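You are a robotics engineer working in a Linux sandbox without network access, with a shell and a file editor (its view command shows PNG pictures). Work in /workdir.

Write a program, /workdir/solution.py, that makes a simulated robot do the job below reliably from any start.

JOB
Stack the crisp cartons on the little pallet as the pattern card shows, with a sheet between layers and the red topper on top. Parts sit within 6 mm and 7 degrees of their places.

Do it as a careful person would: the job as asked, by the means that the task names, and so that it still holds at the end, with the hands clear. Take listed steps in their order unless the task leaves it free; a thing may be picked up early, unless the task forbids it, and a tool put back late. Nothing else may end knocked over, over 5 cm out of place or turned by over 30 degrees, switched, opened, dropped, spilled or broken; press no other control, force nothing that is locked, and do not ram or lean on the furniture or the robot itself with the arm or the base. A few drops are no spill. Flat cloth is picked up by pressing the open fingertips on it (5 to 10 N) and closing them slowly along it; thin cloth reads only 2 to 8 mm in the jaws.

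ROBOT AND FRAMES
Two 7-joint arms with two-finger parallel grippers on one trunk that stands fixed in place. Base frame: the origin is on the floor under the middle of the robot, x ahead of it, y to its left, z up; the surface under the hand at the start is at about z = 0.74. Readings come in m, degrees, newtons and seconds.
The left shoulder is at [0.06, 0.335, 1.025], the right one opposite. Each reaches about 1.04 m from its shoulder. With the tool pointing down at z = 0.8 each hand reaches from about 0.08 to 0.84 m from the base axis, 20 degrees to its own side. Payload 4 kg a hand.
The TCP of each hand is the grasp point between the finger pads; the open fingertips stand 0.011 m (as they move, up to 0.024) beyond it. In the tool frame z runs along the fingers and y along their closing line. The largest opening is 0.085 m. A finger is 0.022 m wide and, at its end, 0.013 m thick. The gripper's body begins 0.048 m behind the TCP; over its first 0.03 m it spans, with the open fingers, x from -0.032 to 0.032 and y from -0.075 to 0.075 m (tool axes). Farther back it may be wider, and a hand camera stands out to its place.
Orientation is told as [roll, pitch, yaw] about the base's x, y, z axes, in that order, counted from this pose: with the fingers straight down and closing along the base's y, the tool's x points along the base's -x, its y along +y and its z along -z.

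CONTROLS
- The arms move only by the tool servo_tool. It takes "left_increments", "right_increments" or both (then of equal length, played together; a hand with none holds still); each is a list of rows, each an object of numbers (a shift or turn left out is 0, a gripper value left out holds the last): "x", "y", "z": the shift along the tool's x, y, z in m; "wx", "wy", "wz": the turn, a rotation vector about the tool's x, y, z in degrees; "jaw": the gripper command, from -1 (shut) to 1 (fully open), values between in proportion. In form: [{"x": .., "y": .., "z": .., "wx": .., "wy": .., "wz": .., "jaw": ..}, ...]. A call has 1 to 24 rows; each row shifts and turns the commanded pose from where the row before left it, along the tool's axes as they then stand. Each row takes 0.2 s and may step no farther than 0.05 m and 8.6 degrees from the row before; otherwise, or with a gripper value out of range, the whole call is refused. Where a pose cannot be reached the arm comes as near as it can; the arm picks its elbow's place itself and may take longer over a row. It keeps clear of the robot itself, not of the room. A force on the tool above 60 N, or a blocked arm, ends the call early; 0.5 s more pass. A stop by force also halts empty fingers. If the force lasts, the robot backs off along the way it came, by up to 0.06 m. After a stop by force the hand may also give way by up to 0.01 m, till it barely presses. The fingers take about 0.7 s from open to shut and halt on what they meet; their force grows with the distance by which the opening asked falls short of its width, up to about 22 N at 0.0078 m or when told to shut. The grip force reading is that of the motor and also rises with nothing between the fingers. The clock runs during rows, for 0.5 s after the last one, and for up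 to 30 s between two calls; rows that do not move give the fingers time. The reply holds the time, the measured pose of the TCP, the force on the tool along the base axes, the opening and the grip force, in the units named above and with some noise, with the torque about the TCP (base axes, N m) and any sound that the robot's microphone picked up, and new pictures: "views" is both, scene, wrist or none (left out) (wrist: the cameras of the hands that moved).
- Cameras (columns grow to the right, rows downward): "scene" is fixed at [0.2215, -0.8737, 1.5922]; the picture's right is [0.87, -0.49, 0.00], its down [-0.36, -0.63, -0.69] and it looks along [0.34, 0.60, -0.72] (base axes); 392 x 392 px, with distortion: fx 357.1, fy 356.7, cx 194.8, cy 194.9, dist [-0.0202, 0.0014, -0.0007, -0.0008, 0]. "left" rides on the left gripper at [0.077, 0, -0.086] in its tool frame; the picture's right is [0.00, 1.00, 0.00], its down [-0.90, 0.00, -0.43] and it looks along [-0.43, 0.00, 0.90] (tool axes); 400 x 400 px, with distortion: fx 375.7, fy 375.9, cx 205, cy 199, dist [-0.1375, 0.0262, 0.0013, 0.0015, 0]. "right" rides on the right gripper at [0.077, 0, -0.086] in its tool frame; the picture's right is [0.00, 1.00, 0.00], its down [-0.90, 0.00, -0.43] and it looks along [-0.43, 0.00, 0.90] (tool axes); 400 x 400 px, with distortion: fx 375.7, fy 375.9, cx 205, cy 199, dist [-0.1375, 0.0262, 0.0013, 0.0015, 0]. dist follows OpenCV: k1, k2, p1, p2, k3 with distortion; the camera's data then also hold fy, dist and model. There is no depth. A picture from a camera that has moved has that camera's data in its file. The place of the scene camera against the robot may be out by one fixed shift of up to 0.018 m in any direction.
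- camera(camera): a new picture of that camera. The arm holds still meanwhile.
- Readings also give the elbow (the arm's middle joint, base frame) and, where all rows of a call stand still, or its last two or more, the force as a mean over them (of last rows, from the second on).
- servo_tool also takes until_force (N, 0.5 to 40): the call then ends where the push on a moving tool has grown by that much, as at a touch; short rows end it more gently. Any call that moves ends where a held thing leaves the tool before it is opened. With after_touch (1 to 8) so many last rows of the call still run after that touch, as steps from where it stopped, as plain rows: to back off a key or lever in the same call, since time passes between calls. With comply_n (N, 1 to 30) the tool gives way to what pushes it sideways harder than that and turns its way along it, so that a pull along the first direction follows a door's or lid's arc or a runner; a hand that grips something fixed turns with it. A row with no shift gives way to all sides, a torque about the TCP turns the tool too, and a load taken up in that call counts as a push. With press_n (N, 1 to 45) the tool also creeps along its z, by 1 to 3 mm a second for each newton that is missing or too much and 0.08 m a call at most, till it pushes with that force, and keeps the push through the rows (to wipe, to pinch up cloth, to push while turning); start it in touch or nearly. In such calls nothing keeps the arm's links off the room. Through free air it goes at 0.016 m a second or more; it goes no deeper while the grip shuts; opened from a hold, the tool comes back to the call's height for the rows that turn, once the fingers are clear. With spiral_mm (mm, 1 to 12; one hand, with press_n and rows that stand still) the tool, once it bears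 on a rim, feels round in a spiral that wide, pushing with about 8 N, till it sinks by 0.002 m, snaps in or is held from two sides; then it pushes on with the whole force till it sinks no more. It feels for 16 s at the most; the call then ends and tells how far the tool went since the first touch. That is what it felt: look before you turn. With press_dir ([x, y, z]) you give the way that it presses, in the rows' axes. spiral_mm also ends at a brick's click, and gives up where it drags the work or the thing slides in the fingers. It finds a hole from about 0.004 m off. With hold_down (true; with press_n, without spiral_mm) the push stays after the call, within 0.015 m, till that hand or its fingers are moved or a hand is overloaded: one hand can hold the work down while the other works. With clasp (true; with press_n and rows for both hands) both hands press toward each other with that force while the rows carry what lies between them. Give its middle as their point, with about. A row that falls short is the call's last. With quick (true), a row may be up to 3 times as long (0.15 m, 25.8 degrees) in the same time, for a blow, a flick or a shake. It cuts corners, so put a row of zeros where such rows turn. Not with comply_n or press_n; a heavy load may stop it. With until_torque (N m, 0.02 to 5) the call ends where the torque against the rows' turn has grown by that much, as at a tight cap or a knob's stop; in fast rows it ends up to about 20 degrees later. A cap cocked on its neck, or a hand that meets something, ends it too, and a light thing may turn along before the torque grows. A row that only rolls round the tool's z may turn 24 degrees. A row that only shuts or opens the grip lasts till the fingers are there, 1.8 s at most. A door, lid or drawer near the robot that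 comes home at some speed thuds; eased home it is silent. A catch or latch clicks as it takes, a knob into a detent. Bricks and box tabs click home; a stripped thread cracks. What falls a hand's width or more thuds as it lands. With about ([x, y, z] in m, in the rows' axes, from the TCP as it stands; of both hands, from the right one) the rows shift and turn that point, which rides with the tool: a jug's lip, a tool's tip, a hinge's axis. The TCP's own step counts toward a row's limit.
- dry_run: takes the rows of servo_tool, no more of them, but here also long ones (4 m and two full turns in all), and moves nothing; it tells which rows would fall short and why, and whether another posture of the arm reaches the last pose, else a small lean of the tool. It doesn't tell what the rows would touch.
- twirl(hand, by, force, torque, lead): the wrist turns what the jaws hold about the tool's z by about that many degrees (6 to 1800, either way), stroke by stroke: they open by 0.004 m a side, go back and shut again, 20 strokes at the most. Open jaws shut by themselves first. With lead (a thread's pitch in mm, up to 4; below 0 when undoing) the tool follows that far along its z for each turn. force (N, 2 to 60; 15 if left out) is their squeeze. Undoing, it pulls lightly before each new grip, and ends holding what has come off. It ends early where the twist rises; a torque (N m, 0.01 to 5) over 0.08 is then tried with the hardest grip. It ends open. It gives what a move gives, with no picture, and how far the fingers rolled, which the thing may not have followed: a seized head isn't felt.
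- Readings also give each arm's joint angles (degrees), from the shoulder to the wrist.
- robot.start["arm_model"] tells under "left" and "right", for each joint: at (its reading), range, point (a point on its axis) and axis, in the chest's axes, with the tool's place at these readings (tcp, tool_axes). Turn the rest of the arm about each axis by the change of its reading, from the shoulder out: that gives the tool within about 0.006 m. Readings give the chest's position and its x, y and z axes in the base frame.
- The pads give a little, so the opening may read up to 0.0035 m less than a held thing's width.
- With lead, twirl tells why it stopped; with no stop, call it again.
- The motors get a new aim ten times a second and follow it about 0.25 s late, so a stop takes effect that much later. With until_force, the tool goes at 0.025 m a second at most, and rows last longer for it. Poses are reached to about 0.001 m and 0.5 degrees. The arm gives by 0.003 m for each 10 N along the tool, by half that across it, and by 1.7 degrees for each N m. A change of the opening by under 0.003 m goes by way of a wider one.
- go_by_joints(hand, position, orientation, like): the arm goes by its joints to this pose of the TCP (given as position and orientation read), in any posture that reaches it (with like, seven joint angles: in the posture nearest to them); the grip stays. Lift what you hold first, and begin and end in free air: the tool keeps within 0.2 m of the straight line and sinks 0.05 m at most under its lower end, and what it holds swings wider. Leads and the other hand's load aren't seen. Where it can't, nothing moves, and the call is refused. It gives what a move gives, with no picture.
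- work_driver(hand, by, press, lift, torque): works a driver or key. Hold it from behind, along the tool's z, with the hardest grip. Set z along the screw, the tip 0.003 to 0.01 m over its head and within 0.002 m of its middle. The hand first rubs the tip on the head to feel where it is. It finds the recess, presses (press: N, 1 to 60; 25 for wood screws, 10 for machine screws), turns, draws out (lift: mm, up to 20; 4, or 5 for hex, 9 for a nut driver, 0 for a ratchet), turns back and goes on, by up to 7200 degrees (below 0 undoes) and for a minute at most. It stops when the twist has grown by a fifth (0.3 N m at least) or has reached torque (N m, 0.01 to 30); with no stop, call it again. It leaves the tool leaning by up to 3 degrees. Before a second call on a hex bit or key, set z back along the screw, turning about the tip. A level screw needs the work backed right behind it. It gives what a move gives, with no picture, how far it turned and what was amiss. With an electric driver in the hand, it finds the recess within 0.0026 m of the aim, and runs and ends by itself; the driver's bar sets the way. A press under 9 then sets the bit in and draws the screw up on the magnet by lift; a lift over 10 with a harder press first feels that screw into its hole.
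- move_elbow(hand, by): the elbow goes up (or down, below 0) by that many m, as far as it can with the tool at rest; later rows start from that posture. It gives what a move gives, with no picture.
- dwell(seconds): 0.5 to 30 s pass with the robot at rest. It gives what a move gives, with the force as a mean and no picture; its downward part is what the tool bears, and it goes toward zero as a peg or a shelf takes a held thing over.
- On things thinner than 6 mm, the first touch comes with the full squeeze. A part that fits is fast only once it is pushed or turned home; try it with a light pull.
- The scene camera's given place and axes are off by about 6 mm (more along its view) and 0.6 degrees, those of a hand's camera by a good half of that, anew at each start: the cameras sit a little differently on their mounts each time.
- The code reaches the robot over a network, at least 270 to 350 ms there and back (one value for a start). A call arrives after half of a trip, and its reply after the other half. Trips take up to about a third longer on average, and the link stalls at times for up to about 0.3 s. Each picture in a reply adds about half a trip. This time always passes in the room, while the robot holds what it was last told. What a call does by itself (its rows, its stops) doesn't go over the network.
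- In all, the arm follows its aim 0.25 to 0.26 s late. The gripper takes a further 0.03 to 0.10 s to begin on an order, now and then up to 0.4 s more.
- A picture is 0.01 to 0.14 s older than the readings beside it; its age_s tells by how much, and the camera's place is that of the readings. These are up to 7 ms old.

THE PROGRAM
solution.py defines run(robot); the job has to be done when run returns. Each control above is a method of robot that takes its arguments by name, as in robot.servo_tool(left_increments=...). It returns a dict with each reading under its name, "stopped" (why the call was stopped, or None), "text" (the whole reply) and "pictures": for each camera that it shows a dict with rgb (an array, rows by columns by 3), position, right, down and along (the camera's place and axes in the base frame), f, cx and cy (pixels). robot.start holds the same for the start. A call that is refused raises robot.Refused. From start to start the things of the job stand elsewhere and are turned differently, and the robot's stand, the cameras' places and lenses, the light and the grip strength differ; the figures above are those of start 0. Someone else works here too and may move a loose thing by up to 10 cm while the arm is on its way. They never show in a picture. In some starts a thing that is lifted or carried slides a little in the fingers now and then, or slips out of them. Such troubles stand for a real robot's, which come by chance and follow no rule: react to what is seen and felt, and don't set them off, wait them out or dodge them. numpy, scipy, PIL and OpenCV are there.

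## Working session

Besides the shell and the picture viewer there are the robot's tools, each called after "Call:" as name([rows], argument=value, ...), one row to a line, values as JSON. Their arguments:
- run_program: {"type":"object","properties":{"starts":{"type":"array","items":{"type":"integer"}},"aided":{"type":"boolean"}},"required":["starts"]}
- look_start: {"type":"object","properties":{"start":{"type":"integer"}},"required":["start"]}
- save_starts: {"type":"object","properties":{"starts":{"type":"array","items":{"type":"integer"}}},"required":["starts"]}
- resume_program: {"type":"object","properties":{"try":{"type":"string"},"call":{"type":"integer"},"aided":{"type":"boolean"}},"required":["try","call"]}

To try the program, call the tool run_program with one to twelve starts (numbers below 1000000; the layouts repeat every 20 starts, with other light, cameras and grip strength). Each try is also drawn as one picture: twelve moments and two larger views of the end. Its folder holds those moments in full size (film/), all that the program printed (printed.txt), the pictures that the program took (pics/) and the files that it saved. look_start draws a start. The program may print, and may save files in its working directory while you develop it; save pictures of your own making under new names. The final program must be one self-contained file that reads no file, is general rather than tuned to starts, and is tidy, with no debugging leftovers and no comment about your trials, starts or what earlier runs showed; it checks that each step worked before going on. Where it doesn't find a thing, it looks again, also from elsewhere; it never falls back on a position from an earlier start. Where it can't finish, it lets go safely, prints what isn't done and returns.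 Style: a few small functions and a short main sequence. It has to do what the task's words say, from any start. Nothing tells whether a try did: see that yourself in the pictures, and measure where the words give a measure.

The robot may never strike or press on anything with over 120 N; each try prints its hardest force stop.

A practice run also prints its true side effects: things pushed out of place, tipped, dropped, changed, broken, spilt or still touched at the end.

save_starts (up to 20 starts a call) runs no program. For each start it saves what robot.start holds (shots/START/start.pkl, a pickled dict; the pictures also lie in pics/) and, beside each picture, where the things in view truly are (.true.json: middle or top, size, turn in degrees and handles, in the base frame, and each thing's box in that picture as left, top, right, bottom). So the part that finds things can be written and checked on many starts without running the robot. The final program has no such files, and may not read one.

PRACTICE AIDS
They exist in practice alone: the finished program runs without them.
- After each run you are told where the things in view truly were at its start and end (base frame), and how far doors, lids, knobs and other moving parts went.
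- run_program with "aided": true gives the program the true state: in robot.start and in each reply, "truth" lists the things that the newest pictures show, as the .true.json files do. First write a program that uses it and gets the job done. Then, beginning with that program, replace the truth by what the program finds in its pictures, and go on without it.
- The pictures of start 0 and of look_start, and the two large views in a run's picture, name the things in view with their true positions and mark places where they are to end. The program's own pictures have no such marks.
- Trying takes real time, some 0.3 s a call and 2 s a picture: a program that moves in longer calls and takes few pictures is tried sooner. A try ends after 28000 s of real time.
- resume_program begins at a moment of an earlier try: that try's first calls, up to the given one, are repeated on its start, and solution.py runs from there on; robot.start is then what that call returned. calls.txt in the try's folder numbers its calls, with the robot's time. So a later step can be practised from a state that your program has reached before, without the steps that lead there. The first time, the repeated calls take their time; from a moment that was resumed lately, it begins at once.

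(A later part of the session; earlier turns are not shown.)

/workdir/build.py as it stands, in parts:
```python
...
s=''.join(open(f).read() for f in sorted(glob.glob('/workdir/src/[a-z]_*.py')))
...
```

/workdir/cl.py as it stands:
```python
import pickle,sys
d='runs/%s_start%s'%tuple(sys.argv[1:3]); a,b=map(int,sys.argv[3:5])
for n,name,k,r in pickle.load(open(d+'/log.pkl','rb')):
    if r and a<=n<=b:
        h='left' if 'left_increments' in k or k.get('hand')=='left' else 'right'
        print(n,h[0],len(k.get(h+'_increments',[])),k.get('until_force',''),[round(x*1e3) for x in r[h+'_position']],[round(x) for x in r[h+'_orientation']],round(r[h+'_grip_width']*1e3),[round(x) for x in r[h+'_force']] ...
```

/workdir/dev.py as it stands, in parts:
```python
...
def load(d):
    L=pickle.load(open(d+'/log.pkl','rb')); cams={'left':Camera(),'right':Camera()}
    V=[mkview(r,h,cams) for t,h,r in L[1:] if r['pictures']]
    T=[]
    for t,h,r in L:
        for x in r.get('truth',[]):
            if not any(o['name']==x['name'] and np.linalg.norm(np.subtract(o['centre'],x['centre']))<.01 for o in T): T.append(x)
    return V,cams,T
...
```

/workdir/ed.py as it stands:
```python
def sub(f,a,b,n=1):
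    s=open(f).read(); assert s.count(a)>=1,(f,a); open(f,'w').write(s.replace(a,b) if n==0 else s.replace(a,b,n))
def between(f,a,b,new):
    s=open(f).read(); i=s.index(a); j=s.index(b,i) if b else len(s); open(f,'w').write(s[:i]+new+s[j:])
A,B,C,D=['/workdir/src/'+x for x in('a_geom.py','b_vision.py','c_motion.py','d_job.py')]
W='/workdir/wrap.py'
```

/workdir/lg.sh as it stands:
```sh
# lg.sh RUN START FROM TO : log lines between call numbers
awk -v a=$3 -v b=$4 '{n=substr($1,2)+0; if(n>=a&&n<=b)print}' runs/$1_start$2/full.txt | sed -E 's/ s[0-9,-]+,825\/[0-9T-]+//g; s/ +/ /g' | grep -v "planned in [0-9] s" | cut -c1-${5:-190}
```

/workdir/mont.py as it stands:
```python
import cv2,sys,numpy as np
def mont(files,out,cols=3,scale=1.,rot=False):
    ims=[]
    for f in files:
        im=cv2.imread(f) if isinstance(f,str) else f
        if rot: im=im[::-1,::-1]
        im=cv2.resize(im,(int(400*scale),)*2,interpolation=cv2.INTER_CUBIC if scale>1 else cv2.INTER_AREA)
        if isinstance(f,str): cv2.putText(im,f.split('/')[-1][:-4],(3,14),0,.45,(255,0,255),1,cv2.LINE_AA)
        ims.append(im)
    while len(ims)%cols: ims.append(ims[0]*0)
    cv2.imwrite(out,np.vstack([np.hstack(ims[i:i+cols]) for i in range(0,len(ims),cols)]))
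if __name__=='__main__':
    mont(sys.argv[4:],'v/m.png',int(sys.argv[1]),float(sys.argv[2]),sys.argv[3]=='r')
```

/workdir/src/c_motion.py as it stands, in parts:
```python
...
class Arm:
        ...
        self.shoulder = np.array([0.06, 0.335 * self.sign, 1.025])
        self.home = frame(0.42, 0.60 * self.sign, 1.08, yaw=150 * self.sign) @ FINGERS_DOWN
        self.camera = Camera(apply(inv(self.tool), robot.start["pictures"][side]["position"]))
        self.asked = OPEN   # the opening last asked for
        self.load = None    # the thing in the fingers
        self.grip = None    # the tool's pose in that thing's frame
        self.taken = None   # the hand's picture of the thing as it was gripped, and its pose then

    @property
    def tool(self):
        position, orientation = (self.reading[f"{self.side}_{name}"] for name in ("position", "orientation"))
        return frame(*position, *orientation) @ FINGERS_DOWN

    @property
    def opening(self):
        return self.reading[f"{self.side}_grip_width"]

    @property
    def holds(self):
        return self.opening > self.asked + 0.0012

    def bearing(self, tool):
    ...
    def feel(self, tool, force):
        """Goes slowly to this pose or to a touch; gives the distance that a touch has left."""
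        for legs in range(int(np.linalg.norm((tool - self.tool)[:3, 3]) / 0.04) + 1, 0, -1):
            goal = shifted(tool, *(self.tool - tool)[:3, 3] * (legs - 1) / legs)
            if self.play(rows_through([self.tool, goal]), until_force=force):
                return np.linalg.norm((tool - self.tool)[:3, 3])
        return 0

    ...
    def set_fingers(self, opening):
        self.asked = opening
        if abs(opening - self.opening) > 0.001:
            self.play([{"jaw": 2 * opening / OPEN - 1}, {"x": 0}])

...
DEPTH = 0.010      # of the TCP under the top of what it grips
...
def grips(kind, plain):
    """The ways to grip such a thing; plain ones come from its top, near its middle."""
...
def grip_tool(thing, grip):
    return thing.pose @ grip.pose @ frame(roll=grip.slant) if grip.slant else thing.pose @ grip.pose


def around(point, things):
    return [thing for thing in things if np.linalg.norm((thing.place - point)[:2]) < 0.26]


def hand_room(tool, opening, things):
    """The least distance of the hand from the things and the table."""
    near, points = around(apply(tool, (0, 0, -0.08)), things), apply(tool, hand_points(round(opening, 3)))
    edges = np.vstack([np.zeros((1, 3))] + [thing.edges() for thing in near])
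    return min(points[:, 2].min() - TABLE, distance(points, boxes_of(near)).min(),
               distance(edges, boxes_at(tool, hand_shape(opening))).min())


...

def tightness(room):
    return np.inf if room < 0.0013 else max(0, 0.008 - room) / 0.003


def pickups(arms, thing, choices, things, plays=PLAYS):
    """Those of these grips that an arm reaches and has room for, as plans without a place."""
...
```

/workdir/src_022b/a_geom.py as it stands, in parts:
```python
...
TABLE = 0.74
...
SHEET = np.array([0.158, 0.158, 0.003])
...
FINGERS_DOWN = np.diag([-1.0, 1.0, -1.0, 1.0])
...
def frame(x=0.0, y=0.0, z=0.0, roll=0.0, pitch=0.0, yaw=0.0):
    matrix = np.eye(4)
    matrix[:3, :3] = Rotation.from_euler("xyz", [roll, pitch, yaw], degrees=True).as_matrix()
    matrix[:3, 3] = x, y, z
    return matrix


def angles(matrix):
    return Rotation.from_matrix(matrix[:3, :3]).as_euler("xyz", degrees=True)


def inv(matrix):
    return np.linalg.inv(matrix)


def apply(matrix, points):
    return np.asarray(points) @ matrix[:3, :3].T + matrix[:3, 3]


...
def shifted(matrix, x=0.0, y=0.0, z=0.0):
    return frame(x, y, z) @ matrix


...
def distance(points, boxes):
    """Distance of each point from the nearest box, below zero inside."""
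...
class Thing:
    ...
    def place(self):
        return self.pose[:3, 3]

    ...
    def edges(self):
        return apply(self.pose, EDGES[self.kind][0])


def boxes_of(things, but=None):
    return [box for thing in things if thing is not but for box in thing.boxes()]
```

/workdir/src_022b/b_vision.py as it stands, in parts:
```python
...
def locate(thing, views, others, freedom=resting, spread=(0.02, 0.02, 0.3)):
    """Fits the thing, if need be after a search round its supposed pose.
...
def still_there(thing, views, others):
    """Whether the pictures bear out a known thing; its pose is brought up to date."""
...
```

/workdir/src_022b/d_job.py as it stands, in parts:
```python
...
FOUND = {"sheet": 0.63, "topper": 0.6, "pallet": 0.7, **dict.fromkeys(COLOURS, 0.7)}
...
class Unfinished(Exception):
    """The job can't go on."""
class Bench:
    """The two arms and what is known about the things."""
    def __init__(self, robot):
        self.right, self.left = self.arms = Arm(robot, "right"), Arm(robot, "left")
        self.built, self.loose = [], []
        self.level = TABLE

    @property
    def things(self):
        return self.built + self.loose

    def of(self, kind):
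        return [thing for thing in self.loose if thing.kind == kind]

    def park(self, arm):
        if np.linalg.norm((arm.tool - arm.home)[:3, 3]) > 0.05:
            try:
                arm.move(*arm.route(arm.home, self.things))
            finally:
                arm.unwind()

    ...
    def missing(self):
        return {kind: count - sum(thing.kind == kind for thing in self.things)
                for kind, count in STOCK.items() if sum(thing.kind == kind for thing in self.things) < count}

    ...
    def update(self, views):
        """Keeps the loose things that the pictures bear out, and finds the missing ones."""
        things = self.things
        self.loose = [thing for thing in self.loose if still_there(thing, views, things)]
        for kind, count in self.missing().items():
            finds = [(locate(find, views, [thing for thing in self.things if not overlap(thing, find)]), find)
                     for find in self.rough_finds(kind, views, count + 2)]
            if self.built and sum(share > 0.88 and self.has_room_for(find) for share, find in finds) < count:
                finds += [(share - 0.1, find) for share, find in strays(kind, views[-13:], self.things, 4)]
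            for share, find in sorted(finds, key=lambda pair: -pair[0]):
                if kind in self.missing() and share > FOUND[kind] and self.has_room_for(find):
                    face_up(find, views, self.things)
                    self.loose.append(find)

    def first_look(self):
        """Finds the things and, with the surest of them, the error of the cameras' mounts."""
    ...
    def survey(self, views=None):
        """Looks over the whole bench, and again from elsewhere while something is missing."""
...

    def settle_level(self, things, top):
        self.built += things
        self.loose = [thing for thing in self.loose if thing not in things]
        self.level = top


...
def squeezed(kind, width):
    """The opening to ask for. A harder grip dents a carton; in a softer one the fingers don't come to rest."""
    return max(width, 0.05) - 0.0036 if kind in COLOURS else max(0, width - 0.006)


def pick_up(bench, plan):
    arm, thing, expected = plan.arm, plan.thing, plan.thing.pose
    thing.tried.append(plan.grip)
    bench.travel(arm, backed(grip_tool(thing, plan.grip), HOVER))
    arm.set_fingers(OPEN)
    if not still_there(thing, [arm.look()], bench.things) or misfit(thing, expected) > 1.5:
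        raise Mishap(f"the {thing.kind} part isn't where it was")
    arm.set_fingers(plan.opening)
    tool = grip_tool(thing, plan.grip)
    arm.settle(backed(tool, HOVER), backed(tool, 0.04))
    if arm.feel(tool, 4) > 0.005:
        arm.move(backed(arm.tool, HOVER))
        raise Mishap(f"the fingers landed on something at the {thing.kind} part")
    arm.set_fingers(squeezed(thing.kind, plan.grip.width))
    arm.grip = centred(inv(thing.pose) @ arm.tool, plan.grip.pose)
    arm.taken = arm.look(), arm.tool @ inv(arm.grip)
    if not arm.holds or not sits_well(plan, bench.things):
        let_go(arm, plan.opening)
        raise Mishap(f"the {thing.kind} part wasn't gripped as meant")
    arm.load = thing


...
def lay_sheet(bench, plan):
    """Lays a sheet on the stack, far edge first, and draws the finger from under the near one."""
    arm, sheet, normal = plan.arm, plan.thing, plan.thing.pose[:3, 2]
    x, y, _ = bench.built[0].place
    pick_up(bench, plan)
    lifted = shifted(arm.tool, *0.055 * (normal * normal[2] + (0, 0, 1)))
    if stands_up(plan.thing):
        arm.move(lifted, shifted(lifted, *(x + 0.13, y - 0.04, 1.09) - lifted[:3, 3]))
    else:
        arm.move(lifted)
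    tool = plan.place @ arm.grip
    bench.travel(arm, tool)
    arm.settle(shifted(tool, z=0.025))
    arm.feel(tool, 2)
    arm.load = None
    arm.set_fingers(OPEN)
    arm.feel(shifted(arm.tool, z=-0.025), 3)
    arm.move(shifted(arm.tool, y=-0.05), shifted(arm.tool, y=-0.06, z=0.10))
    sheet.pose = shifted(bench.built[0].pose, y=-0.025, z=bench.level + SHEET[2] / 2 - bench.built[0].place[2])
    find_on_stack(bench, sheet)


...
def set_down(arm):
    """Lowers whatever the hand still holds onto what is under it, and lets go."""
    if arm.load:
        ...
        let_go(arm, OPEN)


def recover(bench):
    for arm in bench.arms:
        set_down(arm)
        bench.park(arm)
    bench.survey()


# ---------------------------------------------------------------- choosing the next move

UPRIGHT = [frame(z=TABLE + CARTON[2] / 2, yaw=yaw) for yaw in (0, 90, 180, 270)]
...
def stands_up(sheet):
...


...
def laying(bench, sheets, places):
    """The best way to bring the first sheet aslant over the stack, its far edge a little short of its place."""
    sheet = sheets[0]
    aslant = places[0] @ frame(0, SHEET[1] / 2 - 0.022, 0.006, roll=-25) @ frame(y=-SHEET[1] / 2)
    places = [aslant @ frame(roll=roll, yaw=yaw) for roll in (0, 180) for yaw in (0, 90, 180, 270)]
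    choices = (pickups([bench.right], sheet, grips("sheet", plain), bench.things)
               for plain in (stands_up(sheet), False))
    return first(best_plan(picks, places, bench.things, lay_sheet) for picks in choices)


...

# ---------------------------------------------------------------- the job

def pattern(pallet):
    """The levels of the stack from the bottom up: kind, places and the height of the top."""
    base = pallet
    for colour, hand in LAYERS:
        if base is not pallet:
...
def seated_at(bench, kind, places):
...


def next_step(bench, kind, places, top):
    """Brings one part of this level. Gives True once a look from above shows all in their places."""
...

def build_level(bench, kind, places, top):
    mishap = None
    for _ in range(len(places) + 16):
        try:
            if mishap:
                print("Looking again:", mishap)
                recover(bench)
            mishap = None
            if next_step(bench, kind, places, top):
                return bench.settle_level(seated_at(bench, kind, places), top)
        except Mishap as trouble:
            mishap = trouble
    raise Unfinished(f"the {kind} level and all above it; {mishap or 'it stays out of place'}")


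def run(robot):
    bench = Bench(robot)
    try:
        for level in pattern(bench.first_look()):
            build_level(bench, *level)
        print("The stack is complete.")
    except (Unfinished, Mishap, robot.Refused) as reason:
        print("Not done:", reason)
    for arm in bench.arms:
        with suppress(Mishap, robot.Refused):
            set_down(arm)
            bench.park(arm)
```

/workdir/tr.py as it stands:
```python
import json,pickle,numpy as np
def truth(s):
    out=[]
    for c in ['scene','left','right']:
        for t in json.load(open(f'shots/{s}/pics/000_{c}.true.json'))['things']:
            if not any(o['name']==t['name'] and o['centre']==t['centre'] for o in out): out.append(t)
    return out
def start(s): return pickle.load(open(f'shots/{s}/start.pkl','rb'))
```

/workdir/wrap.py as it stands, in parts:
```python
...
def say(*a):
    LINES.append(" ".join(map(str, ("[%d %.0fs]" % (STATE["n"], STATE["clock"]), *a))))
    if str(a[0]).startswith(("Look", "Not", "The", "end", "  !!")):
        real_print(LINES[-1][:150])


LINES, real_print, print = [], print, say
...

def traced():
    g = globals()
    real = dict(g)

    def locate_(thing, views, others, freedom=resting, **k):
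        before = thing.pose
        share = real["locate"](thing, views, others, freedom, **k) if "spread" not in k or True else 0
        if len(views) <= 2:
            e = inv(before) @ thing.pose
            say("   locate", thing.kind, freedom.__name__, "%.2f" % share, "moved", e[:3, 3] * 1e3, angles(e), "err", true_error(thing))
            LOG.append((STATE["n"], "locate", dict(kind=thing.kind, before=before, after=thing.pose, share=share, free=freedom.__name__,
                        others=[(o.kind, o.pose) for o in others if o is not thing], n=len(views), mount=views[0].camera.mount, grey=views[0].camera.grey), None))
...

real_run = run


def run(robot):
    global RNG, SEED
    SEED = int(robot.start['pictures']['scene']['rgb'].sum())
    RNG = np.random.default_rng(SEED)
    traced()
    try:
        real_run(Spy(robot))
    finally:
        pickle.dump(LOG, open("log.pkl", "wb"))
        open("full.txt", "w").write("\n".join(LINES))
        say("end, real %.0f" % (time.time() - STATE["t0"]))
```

```bash
cd /workdir; export OMP_NUM_THREADS=1; cat > e61.py <<'E'
from ed import *
sub(D,'''        self.level = TABLE

    @property''','''        self.level = TABLE
        self.finished = []    # of each finished level: its parts, and the height that they stand on

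    @property''')
sub(D,'''        things = self.things
        self.loose = [thing for thing in self.loose if still_there(thing, views, things)]
''','''        things = self.things
        self.loose = [thing for thing in self.loose if still_there(thing, views, things)]
        for part in self.uppermost:
            pose = part.pose
            if locate(part, views, things) < FOUND[part.kind]:
                part.pose = pose
''')
sub(D,'''    def of(self, kind):''','''    @property
    def uppermost(self):
        """The parts of the last finished level, which may still be pushed."""
        return self.finished[-1][0] if len(self.finished) > 1 else []

    def of(self, kind):''')
sub(D,'''    def settle_level(self, things, top):
        self.built += things
        self.loose = [thing for thing in self.loose if thing not in things]
        self.level = top
''','''    def settle_level(self, parts, top):
        self.finished.append((parts, self.level))
        self.built += parts
        self.loose = [thing for thing in self.loose if thing not in parts]
        self.level = top

    def reopen_level(self):
        """Takes the uppermost level as unfinished again, unless something may lie or lean on it."""
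        touched = any(distance(thing.edges(), boxes_of(self.uppermost)).min() < 0.005 for thing in self.loose)
        if self.uppermost and not touched and not self.missing():
            parts, self.level = self.finished.pop()
            self.built = [thing for thing in self.built if thing not in parts]
            self.loose += parts
''')
sub(D,'''    bench.survey()


# ---''','''    bench.survey()
    bench.reopen_level()


# ---''')
sub(D,'''    arm.set_fingers(squeezed(thing.kind, plan.grip.width))
''','''    tip_up(bench, plan)
    arm.set_fingers(squeezed(thing.kind, plan.grip.width))
''')
sub(D,'''def pick_up(bench, plan):''','''def tip_up(bench, plan):
    """Raises a sheet that lies askew between the fingers till it is in their plane, lest they lever on it."""
    arm, sheet, grip = plan.arm, plan.thing, plan.grip
    askew, far = grip_tool(sheet, grip), frame(z=SHEET[0] - DEPTH)
    hinge, others = sheet.pose @ grip.pose @ far, [thing for thing in bench.things if thing is not sheet]
    for done in range(10, abs(grip.slant) + 1, 10):
        tipped = hinge @ frame(roll=done * np.sign(grip.slant)) @ inv(far)
        tool = shifted(askew, *(tipped - askew)[:3, 3])
        if tool[2, 3] < arm.tool[2, 3] or hand_room(tool, arm.opening, others) < 0.003 or arm.feel(tool, 3):
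            return
        sheet.pose = tipped @ inv(grip.pose)
        arm.set_fingers(grip.width + 0.05 * np.tan(np.radians(abs(grip.slant) - done)))


def pick_up(bench, plan):''')
sub(D,'''    arm, sheet, normal = plan.arm, plan.thing, plan.thing.pose[:3, 2]
    x, y, _ = bench.built[0].place
    pick_up(bench, plan)
    lifted = shifted(arm.tool, *0.055 * (normal * normal[2] + (0, 0, 1)))
    if stands_up(plan.thing):
''','''    arm, sheet, standing = plan.arm, plan.thing, stands_up(plan.thing)
    x, y, _ = bench.built[0].place
    pick_up(bench, plan)
    normal = sheet.pose[:3, 2]
    lifted = shifted(arm.tool, *0.055 * (normal * normal[2] + (0, 0, 1)))
    if standing:
''')
between(D,'''def build_level(bench, kind, places, top):''',None,'''def build_level(bench, kind, places, top):
    for _ in range(len(places) + 12):
        if next_step(bench, kind, places, top):
            return bench.settle_level(seated_at(bench, kind, places), top)
    raise Unfinished(f"a {kind} part stays out of its place")


def build(bench, levels):
    """Builds level on level. After a mishap it looks over the bench and goes on from what it finds."""
    for attempt in range(ATTEMPTS):
        try:
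            if attempt:
                recover(bench)
            for level in levels[len(bench.finished) - 1:]:
                build_level(bench, *level)
            return
        except Mishap as mishap:
            print("Mishap:", mishap)
    raise Unfinished("there were too many mishaps")


def run(robot):
    bench = Bench(robot)
    try:
        build(bench, list(pattern(bench.first_look())))
        print("The stack is complete.")
    except (Unfinished, Mishap, robot.Refused) as reason:
        print(f"Not done: level {max(len(bench.finished), 1)} and all above it (sheets count as levels);", reason)
    for arm in bench.arms:
        with suppress(Mishap, robot.Refused):
            set_down(arm)
            bench.park(arm)
''')
sub(D,'''# ---------------------------------------------------------------- the job

''','''# ---------------------------------------------------------------- the job

ATTEMPTS = 16


''')
sub(W,'''("Look", "Not",''','''("Mishap", "Not",''')
E
python3 e61.py; cat build.py; cat gx.sh; sed -n 1,60p gx_main.py
```

```text
import glob,sys
s=''.join(open(f).read() for f in sorted(glob.glob('/workdir/src/[a-z]_*.py')))
if 'dev' in sys.argv: s+=open('/workdir/wrap.py').read()+''.join('\n'+a for a in sys.argv[2:])+'\n'
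open('/workdir/solution.py','w').write(s); compile(s,'solution.py','exec'); print(s.count('\n'),'lines')
python3 build.py >/dev/null; cat gx_main.py >> solution.py; echo "TESTS = $1" >> solution.py; python3 -c "compile(open('solution.py').read(),'s','exec')"


def run(robot):
    bench = Bench(robot)
    for t in robot.start["truth"]:
        w = t["name"].split(); k = w[0] if w[-1] == "carton" else w[-1]
        if k in COLOURS: bench.loose.append(Thing(k, frame(*t["centre"], yaw=t["yaw"])))
        elif k == "sheet": bench.loose.append(Thing(k, frame(*t["centre"], roll=90, yaw=t["yaw"])))
        elif k == "topper": bench.loose.append(Thing(k, frame(*t["centre"][:2], TABLE, yaw=t["yaw"])))
    for arm in bench.arms: arm.unwind()
    cartons = sorted([t for t in bench.loose if t.kind in COLOURS], key=lambda t: t.place[1])
    for thing, test in zip(cartons, TESTS):
        arm = bench.right if thing.place[1] < 0.025 else bench.left
        plans = pickups([arm], thing, grips(thing.kind, True), bench.things) or pickups(bench.arms, thing, grips(thing.kind, True), bench.things)
        plan = min(plans, key=lambda p: p.cost); arm = plan.arm
        tool = grip_tool(thing, plan.grip)
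        bench.travel(arm, backed(tool, HOVER)); arm.set_fingers(OPEN); arm.look()
        t = min((t for t in arm.reading["truth"] if t["name"].startswith(thing.kind + " crisp")), key=lambda t: np.linalg.norm(thing.place - t["centre"]))
        if np.linalg.norm(thing.place - t["centre"]) > .003:
            thing.pose = frame(*t["centre"], yaw=t["yaw"]); plans = pickups([arm], thing, grips(thing.kind, True), bench.things)
            if not plans: continue
            plan = min(plans, key=lambda p: p.cost); tool = grip_tool(thing, plan.grip); bench.travel(arm, backed(tool, HOVER))
        arm.set_fingers(min(plan.opening, 0.066))
        tool = backed(tool, 0.010 - test.get("depth", 0.010))
        arm.settle(backed(tool, HOVER), tool)
        def j(w): return {"jaw": 2 * w / 85 - 1}
        def go(*rows, **k):
            t0 = arm.reading["clock"]
            arm.play(list(rows), **k); return arm.opening * 1e3, arm.reading[arm.side + "_gripper_force"], arm.reading["clock"] - t0
        out = []
        for i in range(test.get("n", 30)):
            go(j(min(test.get("pre", 56), plan.opening * 1e3)))
            for w in test["to"]:
                if test.get("moving"): r = go(dict(j(w), z=0.0006), {"z": -0.0006}, {"x": 0}, {"x": 0})
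                else: r = go(j(w), {"x": 0})
            out.append(r)
            if r[0] < test.get("least", 48.15) or r[0] > 49.9: break
        o = np.array(out)
        print(arm.side[0], test["to"], test.get("pre"), "n", len(out), "w %.1f+-%.2f f %.1f+-%.1f" % (o[:, 0].mean(), o[:, 0].std(), o[:, 1].mean(), o[:, 1].std()), "long", (o[:, 2] > 2.05).sum(), "last %.1f/%.0f/%.1f" % out[-1])
        let_go(arm, 0.06)
```

```bash
cd /workdir; export OMP_NUM_THREADS=1; cat > e62.py <<'E'
from ed import *
sub(D,'''        if tool[2, 3] < arm.tool[2, 3] or hand_room(tool, arm.opening, others) < 0.003 or arm.feel(tool, 3):
''','''        if (tool - arm.tool)[2, 3] < 0.005 or hand_room(tool, arm.opening, others) < 0.003 or arm.feel(tool, 3):
''')
sub(D,'''        print(f"Not done: level {max(len(bench.finished), 1)} and all above it (sheets count as levels);", reason)
''','''        undone = [kind for kind, _, _ in pattern(frame())][max(len(bench.finished) - 1, 0):]
        print(f"Not done, because {reason}: the levels", ", ".join(undone))
''')
sub(W,'''real_run = run
''','''real_run = run
RESTORE = None


def restore(self):
    R = RESTORE
    built = [Thing(k, np.array(p)) for k, p in R["built"]]
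    self.loose = [Thing(k, np.array(p)) for k, p in R["loose"]] + built
    for arm in self.arms:
        arm.camera.mount, arm.camera.greys = np.array(R["mount"][arm.side]), [np.array(R["grey"][arm.side])] * 8
        arm.asked = arm.opening
    pallet = frame(*built[0].place, yaw=angles(built[0].pose)[2] % 180 - 90)
    stop = globals()["STOP"]
    globals()["STOP"] = "False"
    self.settle_level(built[:1], built[0].place[2])
    self.built.append(built[1]); self.loose.remove(built[1])
    rest = built[2:]
    for kind, places, top in pattern(pallet):
        if rest:
            self.settle_level(rest[:len(places)], top); rest = rest[len(places):]
    globals()["STOP"] = stop
    if R["recover"]:
        self.loose = [t for t in self.loose if t.kind != "sheet"]
        recover(self)
    return pallet
''')
sub(W,'''    traced()
''','''    traced()
    if RESTORE:
        Bench.first_look = restore
''')
E
python3 e62.py; cat > rs.py <<'E'
# rs.py RUNDIR CALL recover(0/1) -> RESTORE literal
import pickle,sys,numpy as np
L=pickle.load(open('runs/'+sys.argv[1]+'/log.pkl','rb')); c=int(sys.argv[2])
mounts={};greys={}
for n,name,k,r in L:
    if r and r.get('pictures'): last=list(r['pictures'])[0]
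    if name=='locate': mounts[last]=k['mount'].round(6).tolist();greys[last]=np.array(k['grey']).round(2).tolist()
    if name=='state' and n<=c: s=k
f=lambda X:[(k,p.round(6).tolist()) for k,p in X]
print('RESTORE =',dict(built=f(s['built']),loose=f(s['loose']),mount=mounts,grey=greys,recover=int(sys.argv[3])))
E
python3 build.py dev 'MAX_MISHAPS = 4' 'VIEW_CAP = 42' 'MAX_CLOCK = 3500' "STOP = 'things[0].kind==\"sheet\"'" "$(python3 rs.py 035_start3354 301 1)"; sed -n 295,305p runs/035_start3354/calls.txt | cut -c1-150
```

```text
1760 lines
295 680.4 s servo_tool
296 681.5 s servo_tool
297 683.2 s servo_tool
298 684.9 s servo_tool
299 686.6 s servo_tool
300 687.9 s servo_tool
301 690.6 s servo_tool
302 694.9 s servo_tool
303 697.1 s servo_tool
304 702.3 s servo_tool
305 703.6 s servo_tool
```

Call:
resume_program(try="035_start3354", call=301, aided=true)

```text
start 3354: the program crashed; ended at 680 s after 0 calls; force stops 0; side effects: none; picture: runs/036_start3354/film.png
truly, at the start (base frame, m): orange crisp carton middle [0.32, -0.01, 0.773], turned -97.0 degrees; orange crisp carton middle [0.419, -0.412, 0.773], turned 83.0 degrees; orange crisp carton middle [0.506, 0.123, 0.773], turned -82.0 degrees; orange crisp carton middle [0.617, -0.006, 0.773], turned -71.0 degrees; tier sheet middle [0.565, -0.23, 0.825], turned -90.0 degrees; green crisp carton middle [0.344, 0.139, 0.773], turned -89.0 degrees; green crisp carton middle [0.532, -0.048, 0.773], turned -94.0 degrees; green crisp carton middle [0.328, -0.589, 0.773], turned -45.0 degrees; green crisp carton middle [0.634, 0.14, 0.773], turned -100.0 degrees; tier sheet middle [0.625, -0.19, 0.825], turned -90.0 degrees; blue crisp carton middle [0.432, -0.019, 0.773],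 turned -89.0 degrees; blue crisp carton middle [0.323, -0.383, 0.773], turned -84.0 degrees; blue crisp carton middle [0.431, 0.166, 0.773], turned -91.0 degrees; blue crisp carton middle [0.423, -0.54, 0.773], turned -90.0 degrees; display topper middle [0.565, -0.482, 0.775], turned -90.0 degrees; display pallet middle [0.42, -0.21, 0.756], turned -90.0 degrees
truly, at the end (base frame, m): orange crisp carton middle [0.391, -0.154, 0.805], turned -179.0 degrees; orange crisp carton middle [0.366, -0.236, 0.805], turned -90.0 degrees; orange crisp carton middle [0.449, -0.263, 0.805], turned -180.0 degrees; orange crisp carton middle [0.475, -0.181, 0.805], turned -90.0 degrees; tier sheet middle [0.421, -0.21, 0.839], turned 180.0 degrees; green crisp carton middle [0.445, -0.154, 0.874], turned 180.0 degrees; green crisp carton middle [0.393, -0.264, 0.874], turned 180.0 degrees; green crisp carton middle [0.473, -0.236, 0.874], turned 91.0 degrees; green crisp carton middle [0.368, -0.182, 0.874], turned -90.0 degrees; tier sheet middle [0.558, -0.194, 0.801], turned -90.0 degrees; blue crisp carton middle [0.432, -0.019, 0.773], turned -89.0 degrees; blue crisp carton middle [0.323, -0.383, 0.773], turned -84.0 degrees; blue crisp carton middle [0.431, 0.166, 0.773], turned -91.0 degrees; blue crisp carton middle [0.423, -0.54, 0.773], turned -90.0 degrees; display topper middle [0.565, -0.482, 0.775], turned -90.0 degrees; display pallet middle [0.42, -0.21, 0.756], turned -90.0 degrees
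Traceback (most recent call last):
  File "solution.py", line 1744, in run
    SEED = int(robot.start['pictures']['scene']['rgb'].sum())
               ~~~~~~~~~~~~~~~~~~~~~~~^^^^^^^^^
KeyError: 'scene'
```

```bash
cd /workdir; export OMP_NUM_THREADS=1; cat > e63.py <<'E'
from ed import *
sub(W,'''    SEED = int(robot.start['pictures']['scene']['rgb'].sum())
''','''    if RESTORE:
        robot.start["pictures"] = {h: {"position": apply(frame(*robot.start[h + "_position"], *robot.start[h + "_orientation"]) @ FINGERS_DOWN, p)} for h, p in RESTORE["place"].items()}
    SEED = 0 if RESTORE else int(robot.start['pictures']['scene']['rgb'].sum())
''')
sub('rs.py','''mounts={};greys={}
''','''exec(open('src/a_geom.py').read())
mounts={};greys={};place={}
''')
sub('rs.py','''last=list(r['pictures'])[0]
''','''last=list(r['pictures'])[0]; place.setdefault(last,[]).append(apply(inv(frame(*r[last+'_position'],*r[last+'_orientation'])@FINGERS_DOWN),r['pictures'][last]['position']))
''')
sub('rs.py','''recover=int''','''place={h:np.median(p,0).round(5).tolist() for h,p in place.items()},recover=int''')
E
python3 e63.py; python3 build.py dev 'MAX_MISHAPS = 4' 'VIEW_CAP = 42' 'MAX_CLOCK = 3500' "STOP = 'things[0].kind==\"sheet\"'" "$(python3 rs.py 035_start3354 301 1)"; tail -1 solution.py | rev | cut -c1-150 | rev
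```

```text
1762 linesbash: rev: command not found
bash: rev: command not found
```

Call:
resume_program(try="035_start3354", call=301, aided=true)

```text
start 3354: the program ran to its end; ended at 925 s after 83 calls; force stops 0; side effects: none; picture: runs/037_start3354/film.png
truly, at the start (base frame, m): orange crisp carton middle [0.32, -0.01, 0.773], turned -97.0 degrees; orange crisp carton middle [0.419, -0.412, 0.773], turned 83.0 degrees; orange crisp carton middle [0.506, 0.123, 0.773], turned -82.0 degrees; orange crisp carton middle [0.617, -0.006, 0.773], turned -71.0 degrees; tier sheet middle [0.565, -0.23, 0.825], turned -90.0 degrees; green crisp carton middle [0.344, 0.139, 0.773], turned -89.0 degrees; green crisp carton middle [0.532, -0.048, 0.773], turned -94.0 degrees; green crisp carton middle [0.328, -0.589, 0.773], turned -45.0 degrees; green crisp carton middle [0.634, 0.14, 0.773], turned -100.0 degrees; tier sheet middle [0.625, -0.19, 0.825], turned -90.0 degrees; blue crisp carton middle [0.432, -0.019, 0.773], turned -89.0 degrees; blue crisp carton middle [0.323, -0.383, 0.773], turned -84.0 degrees; blue crisp carton middle [0.431, 0.166, 0.773], turned -91.0 degrees; blue crisp carton middle [0.423, -0.54, 0.773], turned -90.0 degrees; display topper middle [0.565, -0.482, 0.775], turned -90.0 degrees; display pallet middle [0.42, -0.21, 0.756], turned -90.0 degrees
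truly, at the end (base frame, m): orange crisp carton middle [0.391, -0.154, 0.805], turned -179.0 degrees; orange crisp carton middle [0.366, -0.236, 0.805], turned -90.0 degrees; orange crisp carton middle [0.449, -0.263, 0.805], turned -180.0 degrees; orange crisp carton middle [0.475, -0.181, 0.805], turned -90.0 degrees; tier sheet middle [0.421, -0.21, 0.839], turned 180.0 degrees; green crisp carton middle [0.443, -0.155, 0.874], turned -179.0 degrees; green crisp carton middle [0.393, -0.264, 0.874], turned 179.0 degrees; green crisp carton middle [0.47, -0.235, 0.874], turned 93.0 degrees; green crisp carton middle [0.366, -0.183, 0.874], turned -90.0 degrees; tier sheet middle [0.42, -0.21, 0.908], turned 90.0 degrees; blue crisp carton middle [0.432, -0.019, 0.773], turned -89.0 degrees; blue crisp carton middle [0.323, -0.383, 0.773], turned -84.0 degrees; blue crisp carton middle [0.431, 0.166, 0.773], turned -91.0 degrees; blue crisp carton middle [0.423, -0.54, 0.773], turned -90.0 degrees; display topper middle [0.565, -0.482, 0.775], turned -90.0 degrees; blue taster pack middle [0.42, 0.83, 0.756], turned 1.0 degrees
[82 919s] Not done, because development stop: the levels blue, topper
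[83 925s] end, real 337
```

```bash
cd /workdir; export OMP_NUM_THREADS=1; ./lg.sh 037 3354 0 90; python3 cl.py 037 3354 28 56 | cut -c1-170; python3 - <<'E'
import pickle
L=pickle.load(open('runs/037_start3354/log.pkl','rb')); last=None
for n,name,k,r in L:
    if r and r.get('truth'):
        s=[(t['centre'],t['yaw'],t['tilt']) for t in r['truth'] if 'green c' in t['name'] or 'sheet' in t['name']]
        if len(s)>=5 and s!=last: print(n,s); last=s
E
```

```text
[0 0s] LEVEL done pallet [None] real 3
[0 0s] LEVEL done orange [None, None, None, None] real 3
[0 0s] LEVEL done sheet [None] real 3
[0 0s] LEVEL done green [None, None, None, None] real 3
[29 759s] update: missing {} b430,167,773/89 b431,-18,773/90 b424,-539,773/90 b323,-383,773/95 t565,-481,740/90 s557,-194,799/-89T42 
[29 759s] planned in 17 s
[29 759s] pick sheet right cost 16.5 [ 557.8 -194.2 799.1] -> [ 420.2 -223.6 947.9] lay_sheet grip 2.5 20 [ 48.3 -38. -147. ] [-67.1 10.3 157.2] 0.053000000000000005
[32 801s] locate sheet resting 1.00 moved [ 3.3 -0.6 -0.5] [-0. -0.2 0.2] err [ -0.9 -3.5 -1.9 0.6 137. ]
[37 810s] sits sheet True err [-11.8 -1.5 -15.2 -11.9 138. ]
[37 810s] held 0.0165 36.5
[50 843s] locate sheet resting 0.81 moved [-10.3 4.9 0. ] [ 0. 0. -0.9] err [1.3 0.6 0.5 0.1 0. ]
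[63 873s] locate sheet resting 0.88 moved [35. 4.1 0. ] [0. 0. 1.] err [-1.2 0.7 0.5 0.1 0. ]
[76 901s] locate sheet resting 0.80 moved [-0.2 -7.1 0. ] [ 0. 0. -0.3] err [-1.1 0.5 0.5 -0.1 0. ]
[82 919s] locate sheet resting 0.80 moved [ 0.1 -2.7 0. ] [0. 0. 0.] err [ 1.6 0.7 0.5 -0.1 0. ]
[82 919s] LEVEL done sheet [array([ 1.6, 0.7, 0.5, -0.1, 0. ])] real 332
[82 919s] Not done, because development stop: the levels blue, topper
28 l 11  [570, 149, 1101] [0, 0, -90] 85 [0, 1, 0] J [24, 33, 10, 51, -5, 97, -106]   
29 l 2  [570, 149, 1100] [0, 0, -90] 85 [0, 0, 1] J [24, 33, 10, 51, -5, 96, -106]   
30 l 19  [418, 600, 1080] [0, 0, 150] 85 [1, -1, 0] J [-42, 19, -7, 77, 2, 84, 66]   
31 r 24  [554, -75, 936] [47, -32, -146] 85 [0, 0, 0] J [46, 66, -3, 39, 44, 112, 2]   
32 r 2  [555, -75, 936] [46, -32, -146] 85 [1, 1, 0] J [46, 66, -3, 40, 44, 112, 2]   
33 r 2  [555, -75, 936] [46, -32, -146] 53 [-1, 0, 1] J [46, 66, -3, 40, 44, 112, 2]   
34 r 4  [554, -95, 820] [48, -38, -147] 53 [0, 0, 0] J [45, 76, -4, 42, 45, 106, -2]   
35 r 1 4 [557, -129, 799] [48, -38, -147] 53 [1, 0, -1] J [43, 75, -4, 49, 45, 101, -4]   
36 r 2  [554, -128, 800] [50, -38, -147] 17 [-6, 0, 2] J [43, 74, -4, 50, 45, 100, -5]   
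37 r 2  [554, -128, 801] [50, -38, -147] 16 [-7, 0, 3] J [43, 74, -4, 51, 45, 100, -5]   
38 r 3  [584, -131, 884] [48, -38, -146] 3 [0, 0, 0] J [42, 70, -3, 44, 46, 107, 5]   
39 r 24  [429, -279, 1060] [-61, 8, 160] 3 [0, -1, 0] J [-52, 15, -17, 120, -58, 74, 52]   
40 r 1  [417, -286, 1043] [-67, 10, 158] 3 [0, 0, -1] J [-61, 20, -22, 127, -62, 72, 64]   
41 r 2  [418, -286, 1002] [-67, 10, 158] 3 [1, 0, 0] J [-60, 27, -22, 129, -63, 67, 72]   
42 r 1 2 [419, -287, 977] [-67, 10, 157] 3 [0, 0, 0] J [-59, 32, -21, 131, -64, 64, 77]   
43 r 2  [419, -287, 976] [-67, 10, 157] 85 [0, 1, -1] J [-59, 32, -21, 131, -65, 64, 77]   
44 r 1 3 [419, -287, 952] [-67, 10, 157] 85 [0, 0, 0] J [-58, 36, -21, 131, -66, 61, 82]   
45 r 5  [419, -347, 1053] [-67, 10, 157] 85 [0, 0, -1] J [-64, 23, -18, 119, -56, 80, 62]   
46 r 19  [419, -169, 1077] [0, 0, -90] 85 [1, 0, 0] J [-8, 15, -42, 87, 10, 81, 56]   
47 r 2  [419, -169, 1077] [0, 0, -90] 85 [1, 0, 0] J [-8, 15, -42, 87, 10, 81, 56]   
48 r 24  [420, -247, 1076] [0, 0, 98] 85 [0, 0, -1] J [3, 9, -12, 91, 1, 80, -96]   
49 r 1  [420, -248, 1077] [0, 0, 90] 85 [-1, 0, -1] J [4, 8, -11, 92, 2, 80, -104]   
50 r 2  [420, -248, 1077] [0, 0, 90] 85 [0, 0, -1] J [4, 8, -11, 92, 2, 80, -104]   
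51 r 24  [421, -340, 972] [0, 0, -98] 85 [0, 1, 0] J [-26, 14, -30, 107, 8, 61, 75]   
52 r 1  [420, -344, 967] [0, 0, -90] 85 [0, 0, 0] J [-28, 15, -31, 107, 9, 60, 83]   
53 r 1  [420, -344, 931] [0, 0, -90] 85 [0, 1, 0] J [-26, 18, -30, 111, 11, 54, 81]   
54 r 1 2 [421, -343, 912] [0, 0, -90] 85 [-1, 1, 0] J [-25, 20, -30, 113, 13, 50, 79]   
55 r 1 3 [420, -322, 911] [0, 0, -90] 85 [1, 1, -1] J [-22, 20, -30, 113, 13, 50, 76]   
56 r 1 3 [421, -300, 912] [0, 0, -90] 85 [-1, 1, 0] J [-19, 20, -30, 113, 13, 50, 72]   
1 [([0.421, -0.21, 0.839], 180.0, 0), ([0.445, -0.154, 0.874], 180.0, 0), ([0.393, -0.264, 0.874], 180.0, 0), ([0.473, -0.236, 0.874], 91.0, 0), ([0.368, -0.182, 0.874], -90.0, 0), ([0.558, -0.194, 0.801], -90.0, 137)]
36 [([0.421, -0.21, 0.839], 180.0, 0), ([0.438, -0.154, 0.874], -179.0, 0), ([0.385, -0.264, 0.874], 179.0, 0), ([0.464, -0.235, 0.874], 90.0, 0), ([0.36, -0.184, 0.874], -86.0, 0), ([0.553, -0.193, 0.8], -90.0, 138)]
38 [([0.421, -0.21, 0.839], 180.0, 0), ([0.438, -0.154, 0.874], -179.0, 0), ([0.385, -0.264, 0.874], 179.0, 0), ([0.464, -0.235, 0.874], 90.0, 0), ([0.36, -0.184, 0.874], -86.0, 0), ([0.57, -0.192, 0.872], -103.0, 126)]
39 [([0.421, -0.21, 0.839], 180.0, 0), ([0.438, -0.154, 0.874], -179.0, 0), ([0.385, -0.264, 0.874], 179.0, 0), ([0.464, -0.235, 0.874], 90.0, 0), ([0.36, -0.184, 0.874], -86.0, 0), ([0.422, -0.224, 1.028], 96.0, 30)]
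40 [([0.421, -0.21, 0.839], 180.0, 0), ([0.438, -0.154, 0.874], -179.0, 0), ([0.385, -0.264, 0.874], 179.0, 0), ([0.464, -0.235, 0.874], 90.0, 0), ([0.36, -0.184, 0.874], -86.0, 0), ([0.415, -0.228, 1.016], 92.0, 25)]
41 [([0.421, -0.21, 0.839], 180.0, 0), ([0.438, -0.154, 0.874], -179.0, 0), ([0.385, -0.264, 0.874], 179.0, 0), ([0.464, -0.235, 0.874], 90.0, 0), ([0.36, -0.184, 0.874], -86.0, 0), ([0.415, -0.228, 0.975], 92.0, 25)]
42 [([0.421, -0.21, 0.839], 180.0, 0), ([0.438, -0.154, 0.874], -179.0, 0), ([0.385, -0.264, 0.874], 179.0, 0), ([0.464, -0.235, 0.874], 90.0, 0), ([0.36, -0.184, 0.874], -86.0, 0), ([0.417, -0.229, 0.95], 91.0, 25)]
43 [([0.421, -0.21, 0.839], 180.0, 0), ([0.438, -0.154, 0.874], -179.0, 0), ([0.385, -0.264, 0.874], 179.0, 0), ([0.464, -0.235, 0.874], 90.0, 0), ([0.36, -0.184, 0.874], -86.0, 0), ([0.414, -0.244, 0.927], 89.0, 14)]
44 [([0.421, -0.21, 0.839], 180.0, 0), ([0.438, -0.154, 0.874], -179.0, 0), ([0.385, -0.264, 0.874], 179.0, 0), ([0.464, -0.235, 0.874], 90.0, 0), ([0.36, -0.184, 0.874], -86.0, 0), ([0.414, -0.242, 0.915], 90.0, 5)]
45 [([0.421, -0.21, 0.839], 180.0, 0), ([0.438, -0.154, 0.874], -179.0, 0), ([0.385, -0.264, 0.874], 179.0, 0), ([0.464, -0.235, 0.874], 90.0, 0), ([0.36, -0.184, 0.874], -86.0, 0), ([0.414, -0.245, 0.908], 89.0, 0)]
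55 [([0.421, -0.21, 0.839], 180.0, 0), ([0.438, -0.154, 0.874], -179.0, 0), ([0.385, -0.264, 0.874], 179.0, 0), ([0.464, -0.235, 0.874], 90.0, 0), ([0.36, -0.184, 0.874], -86.0, 0), ([0.413, -0.232, 0.908], 90.0, 0)]
56 [([0.421, -0.21, 0.839], 180.0, 0), ([0.438, -0.154, 0.874], -179.0, 0), ([0.385, -0.264, 0.874], 179.0, 0), ([0.464, -0.235, 0.874], 90.0, 0), ([0.36, -0.184, 0.874], -86.0, 0), ([0.413, -0.21, 0.908], 90.0, 0)]
69 [([0.421, -0.21, 0.839], 180.0, 0), ([0.443, -0.155, 0.874], -179.0, 0), ([0.393, -0.265, 0.874], 179.0, 0), ([0.47, -0.235, 0.874], 93.0, 0), ([0.366, -0.183, 0.874], -90.0, 0), ([0.42, -0.21, 0.908], 90.0, 0)]
70 [([0.421, -0.21, 0.839], 180.0, 0), ([0.443, -0.155, 0.874], -179.0, 0), ([0.393, -0.264, 0.874], 179.0, 0), ([0.47, -0.235, 0.874], 93.0, 0), ([0.366, -0.183, 0.874], -90.0, 0), ([0.42, -0.21, 0.908], 90.0, 0)]
```

```bash
cd /workdir; export OMP_NUM_THREADS=1; cat > t52.py <<'E'
from dev import *
from tr import start
np.set_printoptions(precision=1,suppress=True,linewidth=200)
L=pickle.load(open('runs/037_start3354/log.pkl','rb'))
state=[k for n,name,k,r in L if name=='state' and n<=30][-1]
R={n:r for n,name,k,r in L if r}
class Rob: start=start(0)
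b=Bench(Rob); b.built=[Thing(*x) for x in state['built']]; b.loose=[Thing(*x) for x in state['loose']]; b.level=state['level']
pal=frame(*b.built[0].place,yaw=angles(b.built[0].pose)[2]%180-90)
lv=list(pattern(pal))
sheet=b.of('sheet')[0]
plan=laying(b,[sheet],lv[3][1]); grip=plan.grip
print(angles(sheet.pose),sheet.pose[:3,2]*100)
askew, far = grip_tool(sheet, grip), frame(z=SHEET[0] - DEPTH)
print('tool axes',askew[:3,:3].T*100, 'room', hand_room(askew,plan.opening,b.things)*1e3)
hinge, others = sheet.pose @ grip.pose @ far, [thing for thing in b.things if thing is not sheet]
for done in range(0, abs(grip.slant) + 1, 10):
    tipped = hinge @ frame(roll=done * np.sign(grip.slant)) @ inv(far)
    tool = shifted(askew, *(tipped - askew)[:3, 3])
    print(done,tool[:3,3]*1e3,hand_room(tool,.053,others)*1e3,[(t.kind,round(hand_room(tool,.053,[t])*1e3)) for t in others if hand_room(tool,.053,[t])<.02])
E
python3 t52.py
```

```text
[-43.    0.2 -89.6] [68.1  0.2 73.2]
tool axes [[ 66.1  42.9 -61.6]
 [ 74.8 -30.7  58.8]
 [  6.3 -84.9 -52.4]] room 11.173543500138631
0 [ 557.4 -125.2  799.3] 11.173543500138635 [('pallet', 17), ('rack', 11)]
10 [ 575.6 -127.2  817.5] 0.1728795969659092 [('rack', 0)]
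20 [ 594.7 -133.2  833.8] 13.060922176882265 [('rack', 13)]
```

```bash
cd /workdir; export OMP_NUM_THREADS=1; cat > e64.py <<'E'
from ed import *
sub(C,'''def around(point, things):''','''def tipping(sheet, grip):
    """Poses of the tool and the sheet, in steps of 10 degrees, that raise it into the plane of askew fingers."""
    tool, hinge, steps = grip_tool(sheet, grip), frame(z=SHEET[0] - DEPTH), []
    for angle in range(10, abs(grip.slant) + 1, 10):
        tipped = sheet.pose @ grip.pose @ hinge @ frame(roll=angle * np.sign(grip.slant)) @ inv(hinge)
        if tipped[2, 3] > tool[2, 3] + 0.005:
            tool = shifted(tool, *(tipped - tool)[:3, 3])
            steps.append((tool, tipped @ inv(grip.pose), abs(grip.slant) - angle))
    return steps


def around(point, things):''')
sub(C,'''def tightness(room):''','''def closing_room(plan, things):
    """The least room round the hand while the fingers shut on a sheet."""
    others = [other for other in things if other is not plan.thing]
    tools = [grip_tool(plan.thing, plan.grip), *(step[0] for step in tipping(plan.thing, plan.grip))]
    openings = np.linspace(plan.opening, plan.grip.width, 3)
    return min(hand_room(tool, opening, others) for tool in tools for opening in openings)


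def tightness(room):''')
between(D,'def tip_up(bench, plan):','def pick_up(bench, plan):','''def tip_up(bench, plan):
    """Raises a sheet that lies askew between the fingers, so that they don't lever on it as they shut."""
    arm, others = plan.arm, [thing for thing in bench.things if thing is not plan.thing]
    for tool, pose, askew in tipping(plan.thing, plan.grip):
        if hand_room(tool, arm.opening, others) < 0 or arm.feel(tool, 3):
            return
        plan.thing.pose = pose
        arm.set_fingers(plan.grip.width + 0.05 * np.tan(np.radians(askew)))


''')
sub(D,'''    choices = (pickups([bench.right], sheet, grips("sheet", plain), bench.things)
               for plain in (stands_up(sheet), False))
''','''    choices = ([pick._replace(cost=pick.cost + min(tightness(closing_room(pick, bench.things)), 12))
                for pick in pickups([bench.right], sheet, grips("sheet", plain), bench.things)]
               for plain in (stands_up(sheet), False))
''')
E
python3 e64.py; cat > t52.py <<'E'
from dev import *
from tr import start
np.set_printoptions(precision=1,suppress=True,linewidth=200)
class Rob: start=start(0)
for d,c in [('037_start3354',30),('035_start3354',331),('035_start3396',228),('035_start3396',188)]+[x for x in [('018_start725',250),('018_start736',326),('019_start753',533),('019_start742',287),('016_start714',283)]]:
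    L=pickle.load(open('runs/%s/log.pkl'%d,'rb'))
    S=[k for n,name,k,r in L if name=='state' and n<=c]
    if not S: print(d,'no state'); continue
    state=S[-1]
    b=Bench(Rob); b.built=[Thing(*x) for x in state['built']]; b.loose=[Thing(*x) for x in state['loose']]; b.level=state['level']
    pal=frame(*b.built[0].place,yaw=angles(b.built[0].pose)[2]%180-90)
    lv=list(pattern(pal)); pl=lv[3 if b.level>.88 else 1][1]
    sheet=min(b.of('sheet'),key=lambda t:np.linalg.norm(t.place-pl[0][:3,3]))
    t0=time.time(); plan=laying(b,[sheet],pl)
    print(d,sheet.place*1e3,sheet.pose[:3,2]*100,'%.0fs'%(time.time()-t0))
    if plan:
        grip=plan.grip; T=grip_tool(sheet,grip)
        print('  cost %.1f'%plan.cost,grip.cost,grip.slant,T[:3,3]*1e3,T[:3,2]*100,plan.opening,'room %.1f'%(closing_room(plan,b.things)*1e3),[s[0][:3,3]*1e3 for s in tipping(sheet,grip)])
E
python3 t52.py
```

```text
037_start3354 [ 557.8 -194.2  799.1] [68.1  0.2 73.2] 19s
  cost 17.1 3.2 20 [ 547.1 -125.3  808.9] [  6.3 -84.9 -52.4] 0.053000000000000005 room 8.1 [array([ 565.3, -127.3,  827. ]), array([ 584.4, -133.3,  843.3])]
035_start3354 [ 558.3 -184.6  800.8] [68.  -0.2 73.3] 18s
  cost 17.2 3.2 20 [ 548.1 -115.6  810.5] [  5.8 -85.  -52.3] 0.053000000000000005 room 9.1 [array([ 566.3, -117.7,  828.7]), array([ 585.3, -123.8,  845. ])]
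035_start3396 [ 562.8 -195.1  811.4] [89.9  0.2 43.8] 37s
  cost 9.9 2.5 20 [ 532.6 -195.2  873.4] [ 10.4   0.1 -99.5] 0.053000000000000005 room 8.9 [array([ 556.7, -195.2,  882.7])]
035_start3396 [ 614.5 -179.2  825. ] [100.    0.1   0. ] 1s
  cost 7.4 0.0 0 [ 614.5 -179.2  894. ] [   0.    0. -100.] 0.028 room 12.1 []
018_start725 [ 463.4 -199.6  811.2] [90.2  0.1 43.2] 32s
  cost 9.9 2.5 20 [ 433.6 -199.2  873.4] [  9.7  -0.5 -99.5] 0.053000000000000005 room 9.0 [array([ 457.8, -199.2,  882.5])]
018_start736 [ 603.  -191.7  798.7] [61.2 -0.8 79.1] 19s
  cost 16.4 6.1 20 [ 548.5 -264.2  840.2] [ 53.4   0.9 -84.6] 0.053000000000000005 room 6.3 [array([ 566. , -264.4,  859.2]), array([ 586.5, -264.5,  874.8])]
019_start753 [ 609.1 -116.8  800.8] [68.3  0.2 73.1] 21s
  cost 18.8 5.7 -40 [ 599.1 -185.9  810.2] [-20.5  69.4 -69. ] 0.053000000000000005 room 6.4 [array([ 617.4, -183.8,  828.4]), array([ 636.4, -177.7,  844.6]), array([ 655.7, -167.7,  858.6]), array([ 674.7, -154.3,  869.8])]
019_start742 [562.4 -97.6 812.3] [90.6 -0.5 42.3] 38s
  cost 9.8 0.0 0 [533.2 -97.2 874.8] [ 42.3  -0.6 -90.6] 0.015 room 6.0 []Traceback (most recent call last):
  File "/workdir/t52.py", line 6, in <module>
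    L=pickle.load(open('runs/%s/log.pkl'%d,'rb'))
                  ~~~~^^^^^^^^^^^^^^^^^^^^^^^^^^
FileNotFoundError: [Errno 2] No such file or directory: 'runs/016_start714/log.pkl'
```

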